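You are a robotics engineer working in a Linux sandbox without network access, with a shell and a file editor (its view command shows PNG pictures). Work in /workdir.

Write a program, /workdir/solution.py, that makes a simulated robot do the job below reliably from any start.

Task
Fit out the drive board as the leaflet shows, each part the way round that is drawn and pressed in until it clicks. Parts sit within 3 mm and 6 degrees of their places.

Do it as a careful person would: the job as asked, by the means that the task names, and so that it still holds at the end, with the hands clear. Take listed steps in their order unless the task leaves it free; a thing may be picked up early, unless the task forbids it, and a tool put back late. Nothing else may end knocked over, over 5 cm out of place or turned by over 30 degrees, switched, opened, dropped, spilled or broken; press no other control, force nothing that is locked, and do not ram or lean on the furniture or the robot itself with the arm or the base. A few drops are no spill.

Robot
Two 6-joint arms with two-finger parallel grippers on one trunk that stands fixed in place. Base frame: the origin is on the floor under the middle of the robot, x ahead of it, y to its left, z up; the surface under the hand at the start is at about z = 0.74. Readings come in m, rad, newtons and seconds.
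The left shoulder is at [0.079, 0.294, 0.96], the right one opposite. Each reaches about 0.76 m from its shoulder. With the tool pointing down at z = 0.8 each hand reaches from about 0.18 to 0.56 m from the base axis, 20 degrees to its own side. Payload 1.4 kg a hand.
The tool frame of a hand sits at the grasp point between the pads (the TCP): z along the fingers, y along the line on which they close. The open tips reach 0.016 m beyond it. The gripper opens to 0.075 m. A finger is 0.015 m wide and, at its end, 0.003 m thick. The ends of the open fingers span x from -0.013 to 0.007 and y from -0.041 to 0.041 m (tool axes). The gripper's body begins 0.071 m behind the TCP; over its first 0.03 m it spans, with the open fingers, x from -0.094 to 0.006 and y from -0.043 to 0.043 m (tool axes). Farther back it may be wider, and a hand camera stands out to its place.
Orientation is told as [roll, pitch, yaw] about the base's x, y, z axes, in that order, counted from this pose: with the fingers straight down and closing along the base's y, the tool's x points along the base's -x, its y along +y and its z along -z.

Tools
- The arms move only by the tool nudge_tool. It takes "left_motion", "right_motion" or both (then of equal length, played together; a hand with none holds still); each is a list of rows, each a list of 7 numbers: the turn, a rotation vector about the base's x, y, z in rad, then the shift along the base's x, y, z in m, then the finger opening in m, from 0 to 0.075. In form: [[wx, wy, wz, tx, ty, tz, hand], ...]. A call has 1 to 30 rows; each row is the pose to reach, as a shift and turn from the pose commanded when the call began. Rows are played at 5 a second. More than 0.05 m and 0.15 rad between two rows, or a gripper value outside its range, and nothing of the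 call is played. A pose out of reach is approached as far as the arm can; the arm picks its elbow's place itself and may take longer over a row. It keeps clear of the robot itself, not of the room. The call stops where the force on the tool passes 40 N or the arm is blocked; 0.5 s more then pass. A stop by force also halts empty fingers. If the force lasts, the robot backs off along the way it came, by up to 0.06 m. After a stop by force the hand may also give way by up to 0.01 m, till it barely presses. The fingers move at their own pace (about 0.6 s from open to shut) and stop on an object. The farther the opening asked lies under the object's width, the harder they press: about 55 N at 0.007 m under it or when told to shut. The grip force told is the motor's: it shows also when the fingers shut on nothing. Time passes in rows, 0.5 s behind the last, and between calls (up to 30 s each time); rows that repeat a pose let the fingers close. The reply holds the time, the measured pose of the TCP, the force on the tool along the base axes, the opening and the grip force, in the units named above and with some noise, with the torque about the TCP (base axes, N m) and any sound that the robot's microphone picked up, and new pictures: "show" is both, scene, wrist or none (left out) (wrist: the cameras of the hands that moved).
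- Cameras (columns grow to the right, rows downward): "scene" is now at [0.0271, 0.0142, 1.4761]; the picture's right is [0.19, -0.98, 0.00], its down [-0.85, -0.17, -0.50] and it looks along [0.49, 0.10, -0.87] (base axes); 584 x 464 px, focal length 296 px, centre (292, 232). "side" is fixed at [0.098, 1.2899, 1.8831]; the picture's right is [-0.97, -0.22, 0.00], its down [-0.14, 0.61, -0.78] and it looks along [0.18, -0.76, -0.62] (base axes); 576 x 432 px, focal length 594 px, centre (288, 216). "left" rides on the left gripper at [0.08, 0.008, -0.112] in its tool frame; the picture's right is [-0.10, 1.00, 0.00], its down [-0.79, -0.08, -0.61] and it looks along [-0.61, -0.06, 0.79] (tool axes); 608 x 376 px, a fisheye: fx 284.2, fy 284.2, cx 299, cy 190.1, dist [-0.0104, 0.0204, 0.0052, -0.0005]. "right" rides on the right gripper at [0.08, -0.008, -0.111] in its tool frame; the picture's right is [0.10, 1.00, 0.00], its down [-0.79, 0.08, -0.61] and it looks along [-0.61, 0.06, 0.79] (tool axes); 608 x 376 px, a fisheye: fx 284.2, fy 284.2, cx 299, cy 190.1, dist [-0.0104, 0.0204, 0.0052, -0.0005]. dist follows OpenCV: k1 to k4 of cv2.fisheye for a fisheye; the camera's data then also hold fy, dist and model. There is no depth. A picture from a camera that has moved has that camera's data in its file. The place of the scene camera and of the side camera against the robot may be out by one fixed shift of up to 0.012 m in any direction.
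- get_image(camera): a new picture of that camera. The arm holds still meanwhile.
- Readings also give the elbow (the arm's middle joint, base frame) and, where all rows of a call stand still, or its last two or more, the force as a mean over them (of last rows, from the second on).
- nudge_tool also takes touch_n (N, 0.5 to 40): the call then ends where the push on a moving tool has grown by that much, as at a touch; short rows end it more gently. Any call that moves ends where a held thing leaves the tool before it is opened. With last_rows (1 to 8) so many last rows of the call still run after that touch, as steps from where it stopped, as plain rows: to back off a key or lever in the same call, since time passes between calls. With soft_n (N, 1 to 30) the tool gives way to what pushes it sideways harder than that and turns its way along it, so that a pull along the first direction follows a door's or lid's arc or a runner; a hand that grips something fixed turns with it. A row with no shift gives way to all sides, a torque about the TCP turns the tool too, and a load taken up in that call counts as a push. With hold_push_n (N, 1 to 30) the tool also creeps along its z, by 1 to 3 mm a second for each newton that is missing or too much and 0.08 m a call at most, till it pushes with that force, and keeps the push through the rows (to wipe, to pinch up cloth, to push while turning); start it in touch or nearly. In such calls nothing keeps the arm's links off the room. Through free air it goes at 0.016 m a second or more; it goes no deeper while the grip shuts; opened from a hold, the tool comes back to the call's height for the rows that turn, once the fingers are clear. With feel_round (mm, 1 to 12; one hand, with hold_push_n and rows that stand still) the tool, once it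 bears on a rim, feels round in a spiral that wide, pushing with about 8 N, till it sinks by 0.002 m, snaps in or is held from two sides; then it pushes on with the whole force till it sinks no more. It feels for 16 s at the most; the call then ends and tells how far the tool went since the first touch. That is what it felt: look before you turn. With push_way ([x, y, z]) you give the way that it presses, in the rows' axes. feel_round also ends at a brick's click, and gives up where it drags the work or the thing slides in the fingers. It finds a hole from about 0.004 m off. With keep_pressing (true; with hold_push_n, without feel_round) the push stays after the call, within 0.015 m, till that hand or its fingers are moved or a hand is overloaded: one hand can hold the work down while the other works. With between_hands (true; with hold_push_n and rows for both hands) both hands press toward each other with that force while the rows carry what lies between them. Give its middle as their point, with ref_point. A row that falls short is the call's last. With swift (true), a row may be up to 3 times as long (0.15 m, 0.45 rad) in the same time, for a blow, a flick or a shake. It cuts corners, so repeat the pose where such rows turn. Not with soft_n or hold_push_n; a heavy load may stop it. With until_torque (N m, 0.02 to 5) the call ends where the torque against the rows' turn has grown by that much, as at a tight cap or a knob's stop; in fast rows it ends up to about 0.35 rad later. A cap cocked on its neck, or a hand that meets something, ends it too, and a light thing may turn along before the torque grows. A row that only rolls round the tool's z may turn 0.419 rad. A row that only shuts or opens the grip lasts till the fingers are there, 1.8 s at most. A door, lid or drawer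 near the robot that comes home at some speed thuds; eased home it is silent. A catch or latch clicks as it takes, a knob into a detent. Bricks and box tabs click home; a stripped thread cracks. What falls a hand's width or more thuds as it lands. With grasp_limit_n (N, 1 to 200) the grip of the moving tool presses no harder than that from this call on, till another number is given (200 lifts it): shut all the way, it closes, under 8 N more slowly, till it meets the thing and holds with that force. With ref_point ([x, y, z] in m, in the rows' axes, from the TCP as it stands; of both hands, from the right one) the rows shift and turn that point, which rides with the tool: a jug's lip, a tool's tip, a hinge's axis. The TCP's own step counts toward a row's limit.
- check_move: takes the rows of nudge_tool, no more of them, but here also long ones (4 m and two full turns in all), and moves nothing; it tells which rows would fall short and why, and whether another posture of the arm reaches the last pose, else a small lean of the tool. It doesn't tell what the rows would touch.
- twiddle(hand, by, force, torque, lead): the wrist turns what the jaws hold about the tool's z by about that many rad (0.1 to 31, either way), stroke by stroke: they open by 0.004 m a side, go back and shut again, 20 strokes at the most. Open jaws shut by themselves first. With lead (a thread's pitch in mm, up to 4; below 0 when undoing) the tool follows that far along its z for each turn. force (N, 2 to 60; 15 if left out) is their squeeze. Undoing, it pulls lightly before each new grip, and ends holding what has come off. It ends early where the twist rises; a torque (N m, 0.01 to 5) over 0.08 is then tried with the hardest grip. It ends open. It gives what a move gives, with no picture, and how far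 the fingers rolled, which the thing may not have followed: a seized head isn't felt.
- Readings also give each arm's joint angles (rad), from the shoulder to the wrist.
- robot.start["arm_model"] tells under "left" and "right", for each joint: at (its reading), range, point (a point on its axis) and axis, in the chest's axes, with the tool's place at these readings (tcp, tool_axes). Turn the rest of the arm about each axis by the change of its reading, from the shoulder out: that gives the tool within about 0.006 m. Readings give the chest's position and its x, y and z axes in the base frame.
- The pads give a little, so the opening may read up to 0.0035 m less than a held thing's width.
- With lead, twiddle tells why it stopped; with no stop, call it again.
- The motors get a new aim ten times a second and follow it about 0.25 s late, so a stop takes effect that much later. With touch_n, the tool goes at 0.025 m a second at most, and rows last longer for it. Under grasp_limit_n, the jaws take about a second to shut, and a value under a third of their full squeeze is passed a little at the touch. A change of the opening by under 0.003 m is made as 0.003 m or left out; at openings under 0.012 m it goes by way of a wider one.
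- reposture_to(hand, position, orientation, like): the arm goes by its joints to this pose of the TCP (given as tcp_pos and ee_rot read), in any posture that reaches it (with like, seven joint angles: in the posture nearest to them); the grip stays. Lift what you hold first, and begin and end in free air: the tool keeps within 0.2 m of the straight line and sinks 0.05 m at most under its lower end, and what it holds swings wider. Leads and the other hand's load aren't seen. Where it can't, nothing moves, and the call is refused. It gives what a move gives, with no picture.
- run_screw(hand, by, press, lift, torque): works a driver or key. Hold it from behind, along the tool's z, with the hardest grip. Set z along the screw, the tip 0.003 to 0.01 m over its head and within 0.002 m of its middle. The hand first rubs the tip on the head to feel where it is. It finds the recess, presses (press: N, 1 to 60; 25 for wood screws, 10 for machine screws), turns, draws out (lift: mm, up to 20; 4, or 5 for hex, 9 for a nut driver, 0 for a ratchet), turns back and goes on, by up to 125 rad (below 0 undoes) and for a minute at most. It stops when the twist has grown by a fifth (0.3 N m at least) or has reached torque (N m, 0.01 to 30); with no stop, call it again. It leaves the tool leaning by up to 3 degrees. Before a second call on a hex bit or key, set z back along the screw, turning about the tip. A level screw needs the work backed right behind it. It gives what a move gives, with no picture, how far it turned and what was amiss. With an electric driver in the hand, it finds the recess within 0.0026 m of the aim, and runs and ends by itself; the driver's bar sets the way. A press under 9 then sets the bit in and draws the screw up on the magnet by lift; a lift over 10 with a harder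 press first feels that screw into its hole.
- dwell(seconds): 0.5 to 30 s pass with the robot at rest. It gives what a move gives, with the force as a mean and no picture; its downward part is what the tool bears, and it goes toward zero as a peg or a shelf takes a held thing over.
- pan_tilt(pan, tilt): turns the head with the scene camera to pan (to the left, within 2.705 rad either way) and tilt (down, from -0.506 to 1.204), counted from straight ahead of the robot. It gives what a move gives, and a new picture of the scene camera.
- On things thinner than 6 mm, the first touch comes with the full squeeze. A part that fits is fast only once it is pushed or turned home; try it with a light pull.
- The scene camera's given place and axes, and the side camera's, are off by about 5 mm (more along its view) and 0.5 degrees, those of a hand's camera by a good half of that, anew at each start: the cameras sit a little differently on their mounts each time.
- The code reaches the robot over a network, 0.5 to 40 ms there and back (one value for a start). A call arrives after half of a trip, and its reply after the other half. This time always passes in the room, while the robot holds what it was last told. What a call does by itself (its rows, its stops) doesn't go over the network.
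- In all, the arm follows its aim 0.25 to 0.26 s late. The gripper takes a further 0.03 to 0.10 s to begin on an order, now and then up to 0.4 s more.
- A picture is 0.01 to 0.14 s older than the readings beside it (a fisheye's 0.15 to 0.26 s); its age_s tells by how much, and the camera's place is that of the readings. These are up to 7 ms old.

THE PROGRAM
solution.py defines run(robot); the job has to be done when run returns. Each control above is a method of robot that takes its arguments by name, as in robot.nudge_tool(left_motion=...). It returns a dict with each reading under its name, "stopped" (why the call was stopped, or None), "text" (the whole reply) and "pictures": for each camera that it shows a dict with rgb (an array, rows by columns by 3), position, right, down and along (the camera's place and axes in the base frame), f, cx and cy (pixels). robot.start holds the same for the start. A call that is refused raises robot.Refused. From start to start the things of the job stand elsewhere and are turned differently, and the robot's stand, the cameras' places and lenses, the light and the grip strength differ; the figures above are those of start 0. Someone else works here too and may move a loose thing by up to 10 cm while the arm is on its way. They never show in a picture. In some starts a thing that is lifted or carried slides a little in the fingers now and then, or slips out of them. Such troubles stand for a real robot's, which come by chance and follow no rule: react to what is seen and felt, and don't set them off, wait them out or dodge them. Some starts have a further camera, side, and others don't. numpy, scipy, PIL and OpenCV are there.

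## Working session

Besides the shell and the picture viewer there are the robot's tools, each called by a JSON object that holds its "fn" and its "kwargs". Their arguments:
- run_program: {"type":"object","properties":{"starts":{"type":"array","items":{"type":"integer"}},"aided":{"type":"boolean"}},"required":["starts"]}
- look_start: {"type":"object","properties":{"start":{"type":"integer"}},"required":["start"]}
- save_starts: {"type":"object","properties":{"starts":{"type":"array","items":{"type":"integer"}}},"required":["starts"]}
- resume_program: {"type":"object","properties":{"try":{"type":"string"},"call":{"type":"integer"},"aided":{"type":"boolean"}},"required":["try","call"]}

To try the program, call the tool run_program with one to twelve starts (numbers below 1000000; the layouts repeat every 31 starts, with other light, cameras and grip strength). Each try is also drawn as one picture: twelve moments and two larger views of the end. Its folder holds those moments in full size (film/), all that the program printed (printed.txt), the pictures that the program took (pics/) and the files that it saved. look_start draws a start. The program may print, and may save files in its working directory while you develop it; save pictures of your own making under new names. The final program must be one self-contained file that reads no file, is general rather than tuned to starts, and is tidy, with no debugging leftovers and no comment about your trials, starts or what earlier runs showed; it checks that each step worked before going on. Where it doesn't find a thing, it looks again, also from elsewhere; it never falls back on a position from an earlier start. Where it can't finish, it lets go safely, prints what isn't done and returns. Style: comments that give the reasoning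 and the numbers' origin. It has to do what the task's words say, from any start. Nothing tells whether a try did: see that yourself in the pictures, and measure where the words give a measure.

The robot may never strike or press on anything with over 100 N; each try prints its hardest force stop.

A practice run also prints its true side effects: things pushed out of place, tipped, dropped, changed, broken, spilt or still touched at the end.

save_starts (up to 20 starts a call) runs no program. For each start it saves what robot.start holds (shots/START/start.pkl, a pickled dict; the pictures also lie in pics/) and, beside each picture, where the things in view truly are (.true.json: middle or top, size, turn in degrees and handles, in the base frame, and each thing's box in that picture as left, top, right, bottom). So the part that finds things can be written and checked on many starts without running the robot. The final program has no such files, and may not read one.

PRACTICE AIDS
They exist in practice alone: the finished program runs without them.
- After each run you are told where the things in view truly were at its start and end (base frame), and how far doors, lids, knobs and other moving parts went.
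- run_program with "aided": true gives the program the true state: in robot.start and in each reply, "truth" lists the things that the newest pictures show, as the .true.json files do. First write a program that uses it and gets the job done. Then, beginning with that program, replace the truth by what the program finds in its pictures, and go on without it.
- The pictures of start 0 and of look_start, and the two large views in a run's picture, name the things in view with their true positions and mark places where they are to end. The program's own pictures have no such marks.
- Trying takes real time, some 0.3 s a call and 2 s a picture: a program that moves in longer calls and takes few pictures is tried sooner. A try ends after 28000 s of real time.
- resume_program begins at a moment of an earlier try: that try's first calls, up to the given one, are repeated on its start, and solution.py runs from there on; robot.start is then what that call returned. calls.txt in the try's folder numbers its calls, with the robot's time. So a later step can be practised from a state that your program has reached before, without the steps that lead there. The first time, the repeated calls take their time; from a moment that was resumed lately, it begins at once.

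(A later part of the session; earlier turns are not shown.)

```bash
cd /workdir && cat src/e_arm.py src/f_plan.py
```

```text
# ---------------------------------------------------------------- the arms
# Lengths and joint ranges are those of robot.start["arm_model"]. Joints are counted here as: swing of the arm's
# plane, shoulder, elbow, wrist pitch, wrist yaw and roll.

SIDES = dict(left=1, right=-1)
DOWN = np.diag([-1.0, 1.0, -1.0])
UPPER_ARM, FOREARM, FOREARM_BEND = 0.264, np.hypot(0.245, 0.06), np.arctan2(0.06, 0.245)
LINKS = np.array([(0, 0, 0), (0.02, 0, 0), (0, 0, UPPER_ARM), (0.245, 0, 0.06), (0, 0, -0.074), (0, 0, 0)])
AXES = np.array([EZ, EY, EY, EY, EX, EZ])
ZEROS = np.array([0, 0, np.pi / 2, np.pi / 2, 0, 0])
WRIST_TO_TOOL = pose(DOWN, (-0.044, 0, -0.1663))
LOWEST = np.array([-2.58, -1.535, FOREARM_BEND, -1.535, -1.535, -2.059])
HIGHEST = np.array([2.58, 2.059, 3.054, 1.535, 1.535, 2.059])
# Rough masses (kg) and their places in each link. They only give the pattern of the sag, whose size is fitted.
MASSES = np.array([0, 1.24, 0.85, 0.46, 0.35, 0.6])
MASS_PLACES = np.array([(0, 0, 0), (0, 0, 0.13), (0.12, 0, 0.055), (0.02, 0, -0.05), (0, 0, -0.03), (0, 0, -0.085)])
# Torque per angle (N m / rad) by which a joint is held off its aim, from the readings while pressing on the board.
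JOINT_STIFFNESS = np.array([370, 370, 370, 12, 12, 12])
CLICK_FORCES = (15, 21, 26, 29, 29)  # N; push fits take 6 to 30 N, and the robot stops by itself at 40 N
WIDEST = 0.075


def shoulder(side):
    return np.array([0.06, 0.3 * side, 0.96])


def aimed(heading, lean):
    """The tool's axes with the fingers leaning from straight down toward the heading, camera underneath."""
    return turn(EZ * heading) @ turn(-EY * lean) @ DOWN


def attitudes(headings, leans, rolls=(0,)):
    """The same for all pairings of some angles (degrees), and rolled about the fingers."""
    return np.array([aimed(h * DEG, a * DEG) @ turn(EZ * r * DEG) for h, a, r in itertools.product(headings, leans, rolls)])


def outward(side, point):
    """The turn that points the base's x from a shoulder toward a point."""
    x, y, _ = point - shoulder(side)
    return turn(EZ * np.arctan2(y, x))


def link_frames(side, q):
    frames = [pose(p=shoulder(side))]
    for link, axis, angle in zip(LINKS, AXES, q - ZEROS):
        frames.append(frames[-1] @ pose(turn(axis * angle), link))
    return np.array(frames[1:] + [frames[-1] @ WRIST_TO_TOOL])


def joints_for(side, T):
    """Joint angles for a tool pose or a stack of them. Beyond its reach the elbow comes out straight."""
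    wrist = T @ inverse(WRIST_TO_TOOL)
    x, y, z = np.moveaxis(wrist[..., :3, 3] - shoulder(side), -1, 0)
    swing = np.arctan2(y, x)
    c, s = np.cos(swing)[..., None], np.sin(swing)[..., None]
    out, across = c * wrist[..., 0, :] + s * wrist[..., 1, :], c * wrist[..., 1, :] - s * wrist[..., 0, :]
    pitch = np.arctan2(out[..., 2], wrist[..., 2, 2])
    r, z = np.hypot(x, y) - 0.02 + 0.074 * np.sin(pitch), z + 0.074 * np.cos(pitch)
    bend = np.arccos(np.clip((r * r + z * z - UPPER_ARM ** 2 - FOREARM ** 2) / (2 * UPPER_ARM * FOREARM), -1, 1))
    lift = np.arctan2(r, z) - np.arctan2(FOREARM * np.sin(bend), UPPER_ARM + FOREARM * np.cos(bend))
    elbow = bend + FOREARM_BEND
    return np.stack([swing, lift, elbow, pitch + np.pi - lift - elbow,
                     np.arcsin(np.clip(-across[..., 2], -1, 1)), np.arctan2(across[..., 0], across[..., 1])], -1)


def slack(q):
    """How far (rad) a posture is from the nearest joint stop. The elbow counts from 0.3 rad short of straight."""
    return np.minimum(q - LOWEST - [0, 0, 0.3, 0, 0, 0], HIGHEST - q).min(-1)


class Errors:
    """How one arm's true tool pose differs from its readings, learnt from its camera's views of the board.

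    Each joint has an offset, a sag under its load, play that the load takes up, and a scale error. The arm's foot may
    be shifted, and the tool a little shifted and turned on the wrist.
    """

    USUAL = np.r_[np.zeros(6), 0, 0.0005, 0.0005, 0.0045, 0.0125, 0, np.zeros(21)]
    SPREAD = np.r_[0.02, 0.02, 0.02, 0.04, 0.04, 0.04, 1e-6, 0.001, 0.001, 0.004, 0.006, 0.006, np.full(6, 0.003),
                   np.full(6, 0.003), 0.008, 0.008, 0.003, np.full(3, 0.005), np.full(3, 0.0007)]
    # What the model leaves unexplained, from one posture to the next.
    SCATTER = np.diag(np.r_[np.full(3, 0.15 * DEG), np.full(3, 0.5 * MM)] ** 2)

    def __init__(self, side):
        self.side, self.values, self.sights = side, self.USUAL.copy(), []
        self.covariance = np.diag(self.SPREAD ** 2)

    def posture(self, reading):
        """The joint angles of a reading, and what each of a joint's four errors is multiplied with there."""
        q = joints_for(self.side, reading)
        frames = link_frames(self.side, q)[:6]
        places = np.array([carry(F, p) for F, p in zip(frames, MASS_PLACES)])
        loads = np.array([np.cross(-9.81 * MASSES[j:] @ (places[j:] - F[:3, 3]), EZ) @ F[:3, :3] @ AXES[j]
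                          for j, F in enumerate(frames)])
        return q, np.array([np.ones(6), loads, np.tanh(loads / 0.1), q - [0, 0.7, 1.6, 0.3, 0, 0]])

    def predict(self, q, factors):
        """The true tool pose, and its twist for a change of each value."""
        frames = link_frames(self.side, q + (self.values[:24].reshape(4, 6) * factors).sum(0))
        T = frames[6] @ pose(turn(self.values[27:30]), self.values[30:])
        axes = np.einsum("jab,jb->ja", frames[:6, :3, :3], AXES)
        by_joint = np.c_[axes, np.cross(axes, T[:3, 3] - frames[:6, :3, 3])].T
        slopes = np.hstack([by_joint * f for f in factors] + [np.eye(6)[:, 3:], np.kron(np.eye(2), T[:3, :3])])
        return shifted(T, self.values[24:27]), slopes

    def true(self, reading):
        return self.predict(*self.posture(reading))[0]

    def doubt(self, reading):
        slopes = self.predict(*self.posture(reading))[1]
        return slopes @ self.covariance @ slopes.T + self.SCATTER

    def reading_for(self, T):
        reading = T
        for _ in range(3):
            reading = twisted(reading, twist_between(self.true(reading), T))
        return reading

    def learn(self, reading, T, covariance):
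        """Take in one more measured tool pose and fit the values again; sights that don't agree count less."""
        self.sights.append((*self.posture(reading), T, np.linalg.inv(covariance + self.SCATTER)))
        for attempt in range(3):
            normal, pull = np.diag(self.SPREAD ** -2.0), (self.USUAL - self.values) / self.SPREAD ** 2
            for q, factors, seen, weight in self.sights:
                predicted, slopes = self.predict(q, factors)
                miss = twist_between(predicted, seen)
                weight = weight / (1 + (attempt > 0) * miss @ weight @ miss / 25)
                normal, pull = normal + slopes.T @ weight @ slopes, pull + slopes.T @ weight @ miss
            self.covariance = np.linalg.inv(normal)
            self.values = self.values + self.covariance @ pull


class Trouble(Exception):
    """A step didn't go as planned; the caller looks again and tries anew."""


def between(A, B, step=0.04):
    """Poses from A to B in steps that a row may take."""
    twist = twist_between(A, B)
    count = int(max(np.linalg.norm(twist[3:]) / step, np.linalg.norm(twist[:3]) / (3 * step))) + 1
    return [twisted(A, twist * (k + 1) / count) for k in range(count)]


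class Arm:
    """One arm. Poses that come in and go out are true ones; readings stay inside."""

    def __init__(self, robot, name):
        self.robot, self.name, self.side = robot, name, SIDES[name]
        self.errors, self.other = Errors(self.side), None
        self.jaws, self.gain, self.clicked = WIDEST, None, False
        self.local = np.zeros(6)  # what the newest picture adds to the learnt errors; good near this posture only
        # The thing in the jaws, the tool's pose in that thing's frame, the width held, and the planned hold's number.
        self.load = self.hold = self.width = self.meant = None
        self.take(robot.start)
        self.aim = self.reading  # the reading that the present command would lead to in free air
        self.mount = inverse(self.reading) @ View(robot.start["pictures"][name]).told

    def take(self, reply):
        self.reply = reply
        R = Rotation.from_euler("xyz", reply[self.name + "_ee_rot"]).as_matrix() @ DOWN
        self.reading = pose(R, reply[self.name + "_tcp_pos"])
        self.opening = reply[self.name + "_width"]

    @property
    def T(self):
        return twisted(self.errors.true(self.reading), self.local)

    @property
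    def load_pose(self):
        return self.T @ inverse(self.hold)

    @property
    def has_lost_load(self):
        return self.opening < self.width - 4 * MM

    def reading_for(self, T):
        return self.errors.reading_for(twisted(T, -self.local))

    def ease(self, tools):
        """The slack of the posture for each of some true poses. The joints' stops are at their readings."""
        return slack(joints_for(self.side, pose(p=-self.errors.values[24:27]) @ tools) - self.errors.values[:6])

    def play(self, aims, jaws=None, **options):
        self.jaws = self.jaws if jaws is None else float(np.clip(jaws, 0, WIDEST))
        rows = [[*map(float, twist_between(self.aim, T)), self.jaws] for T in aims]
        reply = self.robot.nudge_tool(**{self.name + "_motion": rows}, **options)
        self.take(reply)
        self.other.take(reply)
        self.clicked |= "snap" in str(reply.get("heard"))
        self.aim = self.reading if self.reply["stopped"] else aims[-1]

    def wait(self, rows=1, jaws=None, **options):
        self.play([self.aim] * rows, jaws, **options)

    def follow(self, readings, jaws=None):
        """Go through poses in free air. Counting the rows from the last reading takes out the arm's droop."""
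        while len(readings):
            self.aim = self.reading
            readings = between(self.aim, readings[0], 0.045) + readings[1:]
            angles = np.array([gap(self.aim, T)[1] for T in readings[:30]])
            count = (np.cumsum(angles > 1.6) == 0).sum()
            self.play(readings[:count], jaws)
            distance, angle = gap(self.reading, readings[count - 1])
            if self.reply["stopped"] or distance > 0.025 or angle > 0.12:
                raise Trouble(f"the {self.name} arm fell short of its way")
            readings = readings[count:]

    def go(self, T, step=0.04, within=0.01, jaws=None):
        """A straight move in free air. Corrections go 0.7 of the way only, as joints that break loose overshoot."""
        target = self.reading_for(T)
        self.follow(between(self.reading, target, step), jaws)
        for _ in range(3):
            distance, angle = gap(self.reading, target)
            if distance > within or angle > 12 * within:
                self.follow([twisted(self.reading, 0.7 * twist_between(self.reading, target))])

    def back_off(self, way, step=0.015):
        """A straight move out of a contact, where the arm may lag behind its command."""
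        self.play(between(self.aim, shifted(self.reading, way), step))

    def bearing(self, reading, point, force):
        """The aim at which the arm, held at that reading, pushes straight down through a point of the tool's frame.

        The wrist is thirty times softer than the big joints, so an aim straight below would wind it up and tilt the
        part. Each joint is instead aimed ahead by its share of the load.
        """
        q = joints_for(self.side, reading)
        frames = link_frames(self.side, q)[:6]
        levers = np.cross(np.einsum("jab,jb->ja", frames[:, :3, :3], AXES), carry(reading, point) - frames[:, :3, 3])
        return link_frames(self.side, q - force * levers[:, 2] / JOINT_STIFFNESS)[6]

    def press(self, home, point):
        """Push toward a pose, harder step by step, till something clicks; then ease off."""
        home, force = self.reading_for(home), 0
        for most in CLICK_FORCES:
            here = shifted(home, EZ * (self.reading[2, 3] - 2 * MM - home[2, 3]))
            ramp = [self.bearing(here, point, f) for f in np.arange(most, force - 1, -3)[::-1]]
            self.play(between(self.aim, ramp[0], 0.01) + ramp[1:] + ramp[-1:] * 2)
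            force = most
            if self.clicked or self.reply["stopped"]:
                break
        rest = home if self.clicked else shifted(home, EZ * max(self.reading[2, 3] + 3 * MM - home[2, 3], 0))
        self.play(between(self.aim, rest, 0.015))

    def picture(self):
        """A view from the hand's camera. One row of rest first, as the picture is 0.26 s older than the readings."""
        self.wait(show="wrist")
        view = View(self.reply["pictures"][self.name], gain=self.gain)
        view.reading, view.opening = self.reading, self.opening
        self.place(view)
        return view

    def place(self, view):
        view.T = twisted(self.errors.true(view.reading), self.local) @ self.mount
        view.hand = seen_hand(inverse(self.mount), view.opening)

    def fit_mount(self, views):
        """The camera sits a few millimetres off its given place. Its own open fingers show where."""
        for view in views:
            view.T, view.hand = self.mount, []
        fingers = both_fingers(views[0].opening)
        self.mount = inverse(fit_edges(views, fingers, np.eye(4), stiffness(0.05, 3), (), (12, 6, 3)).T) @ self.mount


# ---------------------------------------------------------------- room for the hand


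def surface_points(solids, spacing):
    """Points about that far apart (mm) on the edges and faces of convex solids."""
    points = []
    for s in solids:
        for a, b, c in s.points[ConvexHull(s.points).simplices]:
            n = int(max(np.linalg.norm(b - a), np.linalg.norm(c - a)) / (0.3 * spacing * MM)) + 1
            u, v = np.array([(i, j) for i in range(n + 1) for j in range(n + 1 - i)]).T[..., None] / n
            points.append(a + u * (b - a) + v * (c - a))
    points = np.vstack([s.points for s in solids] + points)
    corners = sum(len(s.points) for s in solids)
    spread = np.unique(np.round(points / (spacing * MM)), axis=0, return_index=True)[1]
    return points[np.union1d(np.arange(corners), spread)]


# The hand's outline as the other hand's camera shows it from the side, and as the robot's description gives it.
TIP_RINGS = [(16, 3, 7, -7), (4.5, 5, 7, -13), (-14, 8.5, 7, -33.5)]
ROOT_RINGS = [(-14, 8.5, 7, -33.5), (-32.5, 16, 7, -53.5), (-39.5, 19, 7, -63.5)], [(-40, 19, 7, -64), (-46, 23, 7, -94), (-62, 24, 7, -94)]
FINGERS = {side: Shape([s for rings in (TIP_RINGS, *ROOT_RINGS) for s in finger_solids(side, rings)], 100) for side in (1, -1)}
PALM = Shape([box((-94, 7), 86, (-101, -62), "finger"), box((-72, -16), 56, (-190, -101), "finger"),
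              box((-16, 70), 10, (-130, -118), "finger"), box((67, 95), 40, (-126, -98), "finger")], 100)
TIP, ROOT = surface_points(FINGERS[1].solids[:2], 6), surface_points(FINGERS[1].solids[2:], 16)
BODY = surface_points(PALM.solids, 18)


def whole_hand(T, opening):
< truncated lines 293-427 >
...):
        """The cost of taking the part with each of the takers' holds, while another hand holds it like this."""
        relative = inverse(giver) @ self.T[self.takers]
        clearance = np.full(len(self.takers), np.inf)
        for taken in np.unique(self.width[self.takers]):
            which = np.flatnonzero(self.width[self.takers] == taken)
            for own, other in ((width, taken + PASSING_PLAY), (width, taken), (width + PASSING_PLAY, taken)):
                for points in hand_points(other)[:1 + (other > taken)]:
                    which = which[clearance[which] > 2 * MM]
                    clearance[which] = np.minimum(clearance[which], hand_clearance(carry_all(relative[which], points), own))
        return np.where(clearance > 2 * MM, PASSING + 2 * np.exp(-np.abs(clearance) / (2.5 * MM)), np.inf)

    def passing(self):
        costs = np.full((len(self.T), len(self.takers)), np.inf)
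        for k in np.flatnonzero(self.clears_bench.any(1) & (self.seating > 1.7) & (self.cost < 1)):
            costs[k] = self.passing_costs(self.T[k], self.width[k])
        return costs


@functools.cache
def holds_of(kind):
    """All fuses have one shape."""
    return holds_of(BLUE) if kind in (GREEN, YELLOW) else Holds(kind)


# ---------------------------------------------------------------- choosing arm, hold and regrasps

HOVER = 0.04  # the hand comes straight down, and goes straight up, over this height
STANDOFF = pose(p=-0.07 * EZ)  # from here a hand comes up to the other one, and to here it draws back
PASSING_PLAY = 0.011  # by this much the jaws stand open while a part goes from hand to hand
# The cost of setting a part down once, and of passing it to the other hand, against 1 for a tight or stretched grasp.
REGRASP, PASSING = 2.5, 1.8


def pose_costs(arm, relief, tools, widths):
    """The cost of each tool pose: 0 at ease, more near a joint's stop or other things, infinite where it can't be."""
    ease = np.minimum(arm.ease(tools), arm.ease(pose(p=0.6 * HOVER * EZ) @ tools))
    cost = np.where(ease > 0.02, 1.5 * np.exp(-np.maximum(ease, 0) / 0.1), np.inf)
    widths = np.broadcast_to(widths, len(tools))
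    for width in np.unique(widths):
        for play, tip_margin, margin, height, price in ((7, 2, 6, 3.5 * MM, np.inf), (14, 4, 14, 8 * MM, 0.7)):
            which = np.flatnonzero((widths == width) & (cost < np.inf))
            tips, rest = (carry_all(tools[which], points) for points in hand_points(width + play * MM))
            cost[which[(relief.room(tips, tip_margin) < MM) | (relief.room(rest, margin) < height)]] += price
    return cost


class Pick:
    """A way to take a part: the hold's number, the tool's pose in the part's frame and the width that the jaws span."""

    def __init__(self, cost, arm, number, hold, span):
        self.cost, self.arm, self.number, self.hold, self.span = cost, arm, number, hold, span


class Plan:
    """The cheapest ways to bring a part to its seat: straight, through the other hand, or by way of the bench.

    A part that lies on its side is taken from above and passed to the other hand, which takes it by its head.
    Costs are tables by arm and hold.
    """

    def __init__(self, arms, seat, board, relief, spots, dislike):
        self.arms, self.seat, self.kind, self.relief, self.holds = arms, seat, seat.kind, relief, holds_of(seat.kind)
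        self.goals = [board @ seat.T, board @ seat.T @ HALF_TURN][:1 + seat.kind.either_way]
        self.spots, self.dislike, self.cost = spots, dislike, self.holds.cost + dislike
        seating = [self.seat_costs(arm, self.holds.T, self.holds.width).min(0) for arm in arms]
        self.seated = np.array(seating) + self.holds.seating + self.cost

    def seat_costs(self, arm, holds, widths):
        return np.array([pose_costs(arm, self.relief, goal @ holds, widths) for goal in self.goals])

    def passed(self):
        return (self.holds.passing + self.seated[::-1, None, self.holds.takers]).min(2, initial=np.inf) + self.cost

    def staging(self):
        """Resting poses on free spots, the cost of going on from each, and that of going there with each hold."""
        stages, costs = [np.zeros((0, 4, 4))], [np.zeros((0, *self.cost.shape))]
        for number, (rest, tip) in enumerate(self.kind.rests):
            usable = np.flatnonzero(self.holds.clears_bench[:, number])
            if tip < 20 * DEG or not len(usable) or not self.spots:
                continue
            rest = shifted(rest, -carry(rest, self.kind.middle) * [1, 1, 0])
            lying = np.array([pose(turn(EZ * a), spot) @ rest for spot in self.spots for a in np.arange(0, 360, 30) * DEG])
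            tools, widths = (lying[:, None] @ self.holds.T[usable]).reshape(-1, 4, 4), np.tile(self.holds.width[usable], len(lying))
            cost = np.full((len(lying), *self.cost.shape), np.inf)
            for k, arm in enumerate(self.arms):
                cost[:, k, usable] = pose_costs(arm, self.relief, tools, widths).reshape(len(lying), -1) + 0.1 / tip
            stages.append(lying)
            costs.append(cost)
        costs, staged = np.concatenate(costs), np.inf
        for _ in range(3):
            onward = (costs + np.minimum(np.minimum(self.seated, self.passed), staged)).min((1, 2), initial=30) + REGRASP
            staged = (costs + onward[:, None, None]).min(0, initial=np.inf) + self.cost
        return np.concatenate(stages), onward, staged

    def pick(self, T, aside):
        """The best way to take the part at pose T; with aside, only to put it down again."""
        holds = self.holds
        here = np.array([pose_costs(arm, self.relief, T @ holds.T, holds.width) for arm in self.arms])
        total = here + (np.inf if aside else self.seated)
        if here.min() < np.inf and not aside and total.min() > PASSING + 1:
            total = np.minimum(total, here + self.passed)
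        if here.min() < np.inf and total.min() > REGRASP + self.seated.min() + 1.5:
            total = np.minimum(total, here + self.staging[2])
        k, number = np.unravel_index(total.argmin(), total.shape)
        best = Pick(total.min(), self.arms[k], number, holds.T[number], holds.width[number])
        if best.cost > REGRASP + self.seated.min() + 5 and self.kind is not CARD:
            return min([best] + [self.askew(T, a * DEG) for a in (12, -12, 24, -24, 36, -36)], key=lambda pick: pick.cost)
        return best

    def askew(self, T, angle):
        """Where the hand can't get square to a part, it takes it askew, which is good enough to move it on the bench."""
        tools = turned(T, EZ * angle, carry(T, self.kind.middle)) @ self.holds.T
        points = carry(T, surface_points(self.kind.shape.solids, 5))
        lowest = carry_all(tools, TIP * [1, 0, 1])[..., 2].min(1)
        across = np.abs(np.einsum("hpa,ha->hp", points - tools[:, None, :3, 3], tools[:, :3, 1]))
        spans = np.ceil(np.where(points[:, 2] > lowest[:, None] - MM, across, 0).max(1) / (1.5 * MM)) * 3 * MM
        total = np.array([pose_costs(arm, self.relief, tools, spans) for arm in self.arms]) + self.staging[2]
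        total[:, (spans > WIDEST - 0.01) | (np.abs(tools[:, 2, 1]) > 0.2)] = np.inf
        k, number = np.unravel_index(total.argmin(), total.shape)
        return Pick(total.min() + 1.5 + 4 * abs(angle), self.arms[k], number, inverse(T) @ tools[number], spans[number])

    def seat_pose(self, arm):
        """The cost of plugging in the part as the arm truly holds it, and the part's pose when it is home."""
        costs = self.seat_costs(arm, arm.hold[None], arm.width)[:, 0] + self.holds.seating[arm.meant]
        return costs.min() + self.dislike[self.arms.index(arm), arm.meant], self.goals[costs.argmin()]

    def takers(self, arm):
        """Holds with which the other hand could take the part and plug it in, each with its cost, the best first."""
        costs = self.holds.passing_costs(arm.hold, arm.width) + self.seated[self.arms.index(arm.other), self.holds.takers]
        return [(costs[k], self.holds.takers[k]) for k in np.argsort(costs)[:8] if costs[k] < np.inf]

    def stage_pose(self, arm):
        """The cost of going on by way of the bench, and where to set the part down."""
        stages, onward, _ = self.staging
        # If the part sits so that the fingers would touch down first, it is let go from a little higher.
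        for drop in (0, 0.003, 0.007):
            costs = pose_costs(arm, self.relief, pose(p=EZ * (drop + MM)) @ stages @ arm.hold, arm.width) + onward
            if costs.min(initial=np.inf) < 30:
                return costs.min() + drop / 0.005, shifted(stages[costs.argmin()], EZ * drop)
        # With no resting pose for this hold, it is let go just over the bench from an upright hand and topples.
        points = np.vstack([carry(inverse(arm.hold), self.kind.shape.corners), *hand_points(arm.width)])
        axes = attitudes(range(-90, 91, 30), (0,))
        tools = poses(axes[:, None], np.reshape(self.spots, (-1, 3)) + EZ * (points[:, 2].max() + 2.5 * MM))
        costs = pose_costs(arm, self.relief, tools, arm.width) + 3 * REGRASP
        return (costs.min(), tools[costs.argmin()] @ inverse(arm.hold)) if len(costs) else (np.inf, None)


def meeting_pose(giver, hold, relief):
    """Where to hold a part so that the other hand can take it with that hold: low, at ease, the arms well apart."""
    turns = Rotation.random(4000, random_state=0).as_matrix()
    turns = turns[((turns @ giver.hold[:3, 2])[:, 2] < 0) & ((turns @ hold[:3, 2])[:, 2] < 0)]
    places = np.array(list(itertools.product((0.3, 0.36, 0.42), (-0.07, 0, 0.07), BENCH + np.array([0.11, 0.15, 0.2]))))
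    meetings = poses(turns[:, None], places - (turns @ giver.load.kind.middle)[:, None])
    hands = [(giver, giver.hold), (giver.other, hold)]
    cost = 6 * meetings[:, 2, 3] + 3 * meetings[:, 0, 3]
    for arm, H in hands:
        ease = np.minimum(arm.ease(meetings @ H), arm.ease(meetings @ H @ STANDOFF))
        cost += np.where(ease > 0.1, 3 * np.exp(-np.maximum(ease, 0) / 0.25), np.inf) + arm.side * (meetings @ H)[:, 1, 2]
    hand = np.vstack(hand_points(0.045))
    for k in np.argsort(cost)[:300]:
        T = meetings[k]
        if cost[k] < np.inf and all(is_free(relief, arm, T @ H @ back, hand) for arm, H in hands for back in (np.eye(4), STANDOFF)):
            if cdist(*(arm_points(arm.side, joints_for(arm.side, T @ H)) for arm, H in hands)).min() > 0.16:
                return T
    return None


# ---------------------------------------------------------------- sliding a part that no grasp can reach

# Shut fingers reach 0.1 m farther than a grasp, since they may lean far over with the camera rolled to the side.
STROKING = attitudes(range(-45, 46, 15), range(20, 66, 5), (0, 45, -45, 70, -70, 90, -90, 110, -110))
GRASPING = attitudes((-20, 0, 20), range(0, 46, 9))
STROKE_CELL = 0.008


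def lowest_tips(axes):
    """For each attitude, the point of the shut finger tips (in the tool's frame) that touches down first."""
    corners = np.array([(x, y, 16) for x in (7, -7) for y in (3, -3)]) * MM
    weight = np.exp(-(corners @ axes[:, 2].T).T / (0.3 * MM))
    return weight @ corners / weight.sum(1, keepdims=True)


def stroke_costs(arm, relief, axes, points):
    """The cost of resting the shut tips on each point (columns) in each attitude (rows). The elbow may be nearly straight."""
    tools = poses(axes[:, None], points - np.einsum("nab,nb->na", axes, lowest_tips(axes))[:, None])
    ease = arm.ease(tools) + 0.15
    cost, which = np.full(len(tools), np.inf), np.flatnonzero(ease > 0)
    tips, rest = (carry_all(tools[which], points[::2]) for points in hand_points(0))
    room = np.minimum(relief.room(tips, 2), relief.room(rest, 6) - 3 * MM)
    cost[which] = np.where(room > MM, 2 * np.exp(-ease[which] / 0.15) + np.exp(-np.abs(room) / (3 * MM)), np.inf)
    return cost.reshape(len(axes), -1)


def plan_stroke(arms, thing, relief):
    """A straight slide under the finger tips, toward the nearest place where a hand can grasp: arm, attitude, way."""
    points = carry(thing.T, thing.kind.shape.corners)
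    start = np.r_[carry(thing.T, thing.kind.weight_centre)[:2], points[:, 2].max()]
    steps = np.arange(-30, 31) * STROKE_CELL
    cells = start + np.stack(np.broadcast_arrays(steps[:, None], steps[None], 0), -1)
    floor = cells * [1, 1, 0] + EZ * (BENCH + MM)
    # The part may rub along the board where it has to, but the way leads through the open where there is room.
    rubbing, narrow = (relief.room(floor[..., None, :], margin) < 0 for margin in (16, 26))
    rubbing[29:32, 29:32] = False
    open_cells = np.argwhere(~rubbing & (cells[..., 0] > 0.25))
    distance, reached = np.full(rubbing.shape, np.inf), np.zeros(rubbing.shape, bool)
    for arm in arms:
        towards = outward(arm.side, start)
        axes, at = towards @ GRASPING, cells[tuple(open_cells.T)]
        height = BENCH + max(2.5 * MM, start[2] - BENCH - 0.018)
        tips = np.einsum("nab,nb->na", axes, lowest_tips(axes))
        tools = poses(axes[:, None], at * [1, 1, 0] + EZ * height - tips[:, None] * EZ - axes[:, None, :, 2] * [0.013, 0.013, 0])
        graspable = pose_costs(arm, relief, tools, round(2 * thing.kind.radius, 3)).reshape(len(axes), -1).min(0) < 1.4
        distance[tuple(open_cells[graspable].T)] = 0
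        reached[tuple(open_cells.T)] |= np.linalg.norm((at - shoulder(arm.side))[:, :2], axis=1) < 0.735
    # Where it lies no grasp was found, whatever this rough test says.
    distance[np.linalg.norm(cells - start, axis=-1) < 0.025] = np.inf
    toll = np.where(reached, 1 + narrow, np.inf)
    for _ in range(90):
        distance = np.minimum(distance, toll + minimum_filter(distance, footprint=[[0, 1, 0], [1, 1, 1], [0, 1, 0]]))
        distance = np.minimum(distance, 1.41 * toll + minimum_filter(distance, 3))
    best = (np.inf, None, None, None)
    for arm in arms:
        axes = outward(arm.side, start) @ STROKING
        at_start = stroke_costs(arm, relief, axes, start[None])[:, 0]
        order = np.argsort(at_start)[:60]
        axes = axes[order[at_start[order] < np.inf]]
        for angle in np.arange(0, 360, 15) * DEG if len(axes) else ():
            way = np.arange(19)[:, None] * [np.cos(angle), np.sin(angle), 0]
            index = tuple(np.round(30 + way[:, :2]).astype(int).T)
            left = distance[index] + 0.4 * np.cumsum(toll[index])
            way = start + STROKE_CELL * way[:(np.cumsum(left == np.inf) == 0).sum()]
            if len(way) > 3 and left[3:len(way)].min() < min(left[0], best[0]):
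                total = np.maximum.accumulate(stroke_costs(arm, relief, axes, way), 1)[:, 3:] * 2 + left[3:len(way)]
                k, end = np.unravel_index(total.argmin(), total.shape)
                if total.min() < best[0] and left[end + 3] < left[0]:
                    best = total.min(), arm, axes[k], way[:end + 4]
    return best[1:]
```

```bash
cd /workdir && sed -n 25,168p src/f_plan.py
```

```text
BODY = surface_points(PALM.solids, 18)


def whole_hand(T, opening):
    return [(FINGERS[side], T @ pose(p=EY * side * opening / 2)) for side in (1, -1)] + [(PALM, T)]


@functools.lru_cache(64)
def hand_points(opening):
    """Points on the finger tips, and on the rest of the hand, in the tool's frame."""
    def pair(points):
        points = points + EY * opening / 2
        return np.vstack([points, points * [1, -1, 1]])
    return pair(TIP), np.vstack([pair(ROOT), BODY])


class Relief:
    """The height of everything on the bench, on a 1 mm grid. What is above it can be reached from straight above."""

    CORNER, SIZE = np.array([-0.1, -0.9]), (1200, 1800)

    def __init__(self, scene, ground=BENCH):
        self.heights, self.grown = np.full(self.SIZE, BENCH, np.float32), {}
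        solids = [carry(T, s.points) for shape, T in scene for s in shape.solids]
        for points in sorted(solids, key=lambda p: p[:, 2].max()):
            outline = cv2.convexHull(np.int32(np.round((points[:, 1::-1] - self.CORNER[::-1]) / MM)))
            cv2.fillConvexPoly(self.heights, outline, float(points[:, 2].max()))
        np.maximum(self.heights, ground, out=self.heights)

    def room(self, points, margin):
        """How high the lowest of the points (last but one axis) is over anything within the margin (mm) beside it."""
        cell = max(margin // 6, 1)
        if margin not in self.grown:
            coarse = cv2.dilate(self.heights, np.ones((cell, cell)), anchor=(0, 0))[::cell, ::cell]
            disc = cv2.getStructuringElement(cv2.MORPH_ELLIPSE, (2 * (margin // cell) + 1,) * 2)
            self.grown[margin] = cv2.dilate(coarse, disc)
        i, j = (np.clip(((points[..., k] - self.CORNER[k]) / MM + 0.5).astype(int), 0, self.SIZE[k] - 1) for k in (0, 1))
        return (points[..., 2] - self.grown[margin][i // cell, j // cell]).min(-1, initial=1)

    def free_spots(self, region, count):
        """Places on the bare bench within a region (rows of its corners) that are farthest from anything else."""
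        inside = np.zeros(self.SIZE, np.uint8)
        cv2.fillConvexPoly(inside, np.int32((region[:, 1::-1] - self.CORNER[::-1]) / MM), 1)
        room = cv2.distanceTransform(np.uint8(self.heights < BENCH + MM), cv2.DIST_L2, 5) * inside
        spots = []
        while len(spots) < count and room.max() > 30:
            i, j = np.unravel_index(room.argmax(), room.shape)
            spots.append(np.r_[self.CORNER + np.array([i, j]) * MM, BENCH])
            cv2.circle(room, (int(j), int(i)), 70, 0, -1)
        return spots


def arm_points(side, q):
    """Middles of balls, 50 mm in radius, that cover the forearm and the wrist's motors."""
    frames = link_frames(side, q)
    forearm = [frames[2, :3, 3] + f * (frames[3, :3, 3] - frames[2, :3, 3]) for f in (0.4, 0.6, 0.8, 1)]
    return np.array(forearm + [frames[4, :3, 3], carry(frames[4], (0.04, 0, 0))])


# ---------------------------------------------------------------- ways to hold a part


def box_clearance(solid, places, points):
    """For each place, how far some points about it stay from a box."""
    low, high = solid.points.min(0), solid.points.max(0)
    apart = np.abs(np.float32(places - (low + high) / 2).T[..., None] + np.float32(points).T[:, None])
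    return (apart - np.float32(high - low)[:, None, None] / 2).max(0).min(1)


def finger_section(z):
    """A finger's thickness and the x of its back (mm) at a height z (mm) of the tool's frame."""
    rings = np.array(TIP_RINGS + ROOT_RINGS[0][1:] + ROOT_RINGS[1])[::-1]
    return np.interp(z, rings[:, 0], rings[:, 1]), np.interp(z, rings[:, 0], rings[:, 3])


def hand_clearance(points, opening):
    """Roughly how far (m) the nearest of some points (last but one axis, in the tool's frame) is from the hand."""
    x, y, z = np.moveaxis(points / MM, -1, 0)
    thick, back = finger_section(z)
    out = np.abs(y) - opening / 2 / MM
    finger = np.maximum.reduce([x - 7, 0.75 * (back - x), -out, out - thick, z - 16])
    body = np.maximum.reduce([x - 7, -94 - x, np.abs(y) - 43, z + 62])
    camera = np.maximum.reduce([x - 95, -x, np.abs(y) - 25, z + 98])
    return np.minimum.reduce([finger, body, camera]).min(-1) * MM


class Holds:
    """The ways to hold one kind of part: tool poses in the part's frame, with the width and a cost for each.

    The jaws close on two faces of a block, and the tool may lean any way about that axis. For each lean the pads are
    laid as far over the faces as the bench, in each resting pose, the socket, or room for a second hand allow.
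    """

    def __init__(self, kind):
        depth = max(seat.depth for seat in SEATS if seat.kind is kind)
        floors = np.array([T[2] for T, _ in kind.rests])
        found = []
        for (block, axis, plugging), sign, lean in itertools.product(kind.grips, (1, -1), np.arange(-180, 180, 6) * DEG):
            low, high = block.points.min(0), block.points.max(0)
            closing, face = np.eye(3)[axis], np.delete(np.eye(3), axis, 0)
            way = np.array([np.sin(lean), -np.cos(lean)]) @ face
            R = np.c_[np.cross(sign * closing, way), sign * closing, way]
            middle, width, size = (low + high) / 2, (high - low)[axis], face @ (high - low)

            def grid(reach, step):
                spans = [np.arange(-(r // step), r // step + 0.5) * step for r in reach]
                return middle + np.stack(np.meshgrid(*spans), -1).reshape(-1, 2) @ face

            places, samples = grid(size / 2 + 8 * MM, 1.5 * MM) - 9 * MM * way, grid(size / 2 - 0.3 * MM, 2.3 * MM)
            x, _, z = np.moveaxis(np.float32(samples @ R / MM) - np.float32(places @ R / MM)[:, None], -1, 0)
            covered = (z < 16) & (z > -6) & (x < 7) & (x > np.minimum(-7 - 0.52 * (16 - z), 1.1 * z - 18))
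            area = covered.sum(1) * 2.3 ** 2
            places, covered, area = places[area > 30], covered[area > 30], area[area > 30]
            pads = covered @ samples / covered.sum(1)[:, None]
            # A push goes straight through pads that lie over the block's middle; beside it, it would turn the part.
            cost = 60 / np.minimum(area, 200) + 0.04 * np.abs((pads - middle) @ face[0]) / MM + (plugging is None)
            tips, rest = (points @ R.T for points in hand_points(width + 2 * MM))
            for solid in kind.shape.solids:
                if np.abs(solid.points[:, axis] - middle[axis]).max() > width / 2 + 0.1 * MM:
                    cost += np.array([np.inf, 0.5, 0])[np.digitize(box_clearance(solid, places, tips), (1.5 * MM, 4 * MM))]
            room = np.minimum((tips @ floors[:, :3].T).min(0), (rest @ floors[:, :3].T).min(0) - 3 * MM)
            room = places @ floors[:, :3].T + floors[:, 3] + room
            lowest = places[:, 2] + tips[:, 2].min()
            wishes = [[column] for column in room.T]
            if plugging is not None:
                wishes += [[column, lowest - depth - MM] for column in room.T] + [[lowest - depth - MM]]
                wishes += [[column, low[2] + 9 * MM - pads[:, 2]] for column in room.T] + [[lowest - high[2] + 15 * MM]]
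            chosen = set()
            for wish, need in itertools.product(wishes, (1.5 * MM, 4.5 * MM)):
                fitting = np.where(np.min(wish, 0) > need, cost, np.inf)
                if len(fitting) and fitting.min() < np.inf:
                    chosen.add(fitting.argmin())
            # A leaning hand bends under the push and sees the socket at a flat angle.
            seating = np.inf if plugging is None or way[2] > -0.62 else plugging + 8 * (1 + way[2])
            found += [(pose(R, places[k]), width, cost[k], seating, room[k] > MM) for k in chosen]
        self.T, self.width, self.cost, self.seating, self.clears_bench = (np.array(column) for column in zip(*found))
        self.takers = np.flatnonzero((self.seating < 1.7) & (self.cost < 0.8))

    def passing_costs(self, giver, width):
        """The cost of taking the part with each of the takers' holds, while another hand holds it like this."""
        relative = inverse(giver) @ self.T[self.takers]
        clearance = np.full(len(self.takers), np.inf)
        for taken in np.unique(self.width[self.takers]):
            which = np.flatnonzero(self.width[self.takers] == taken)
```

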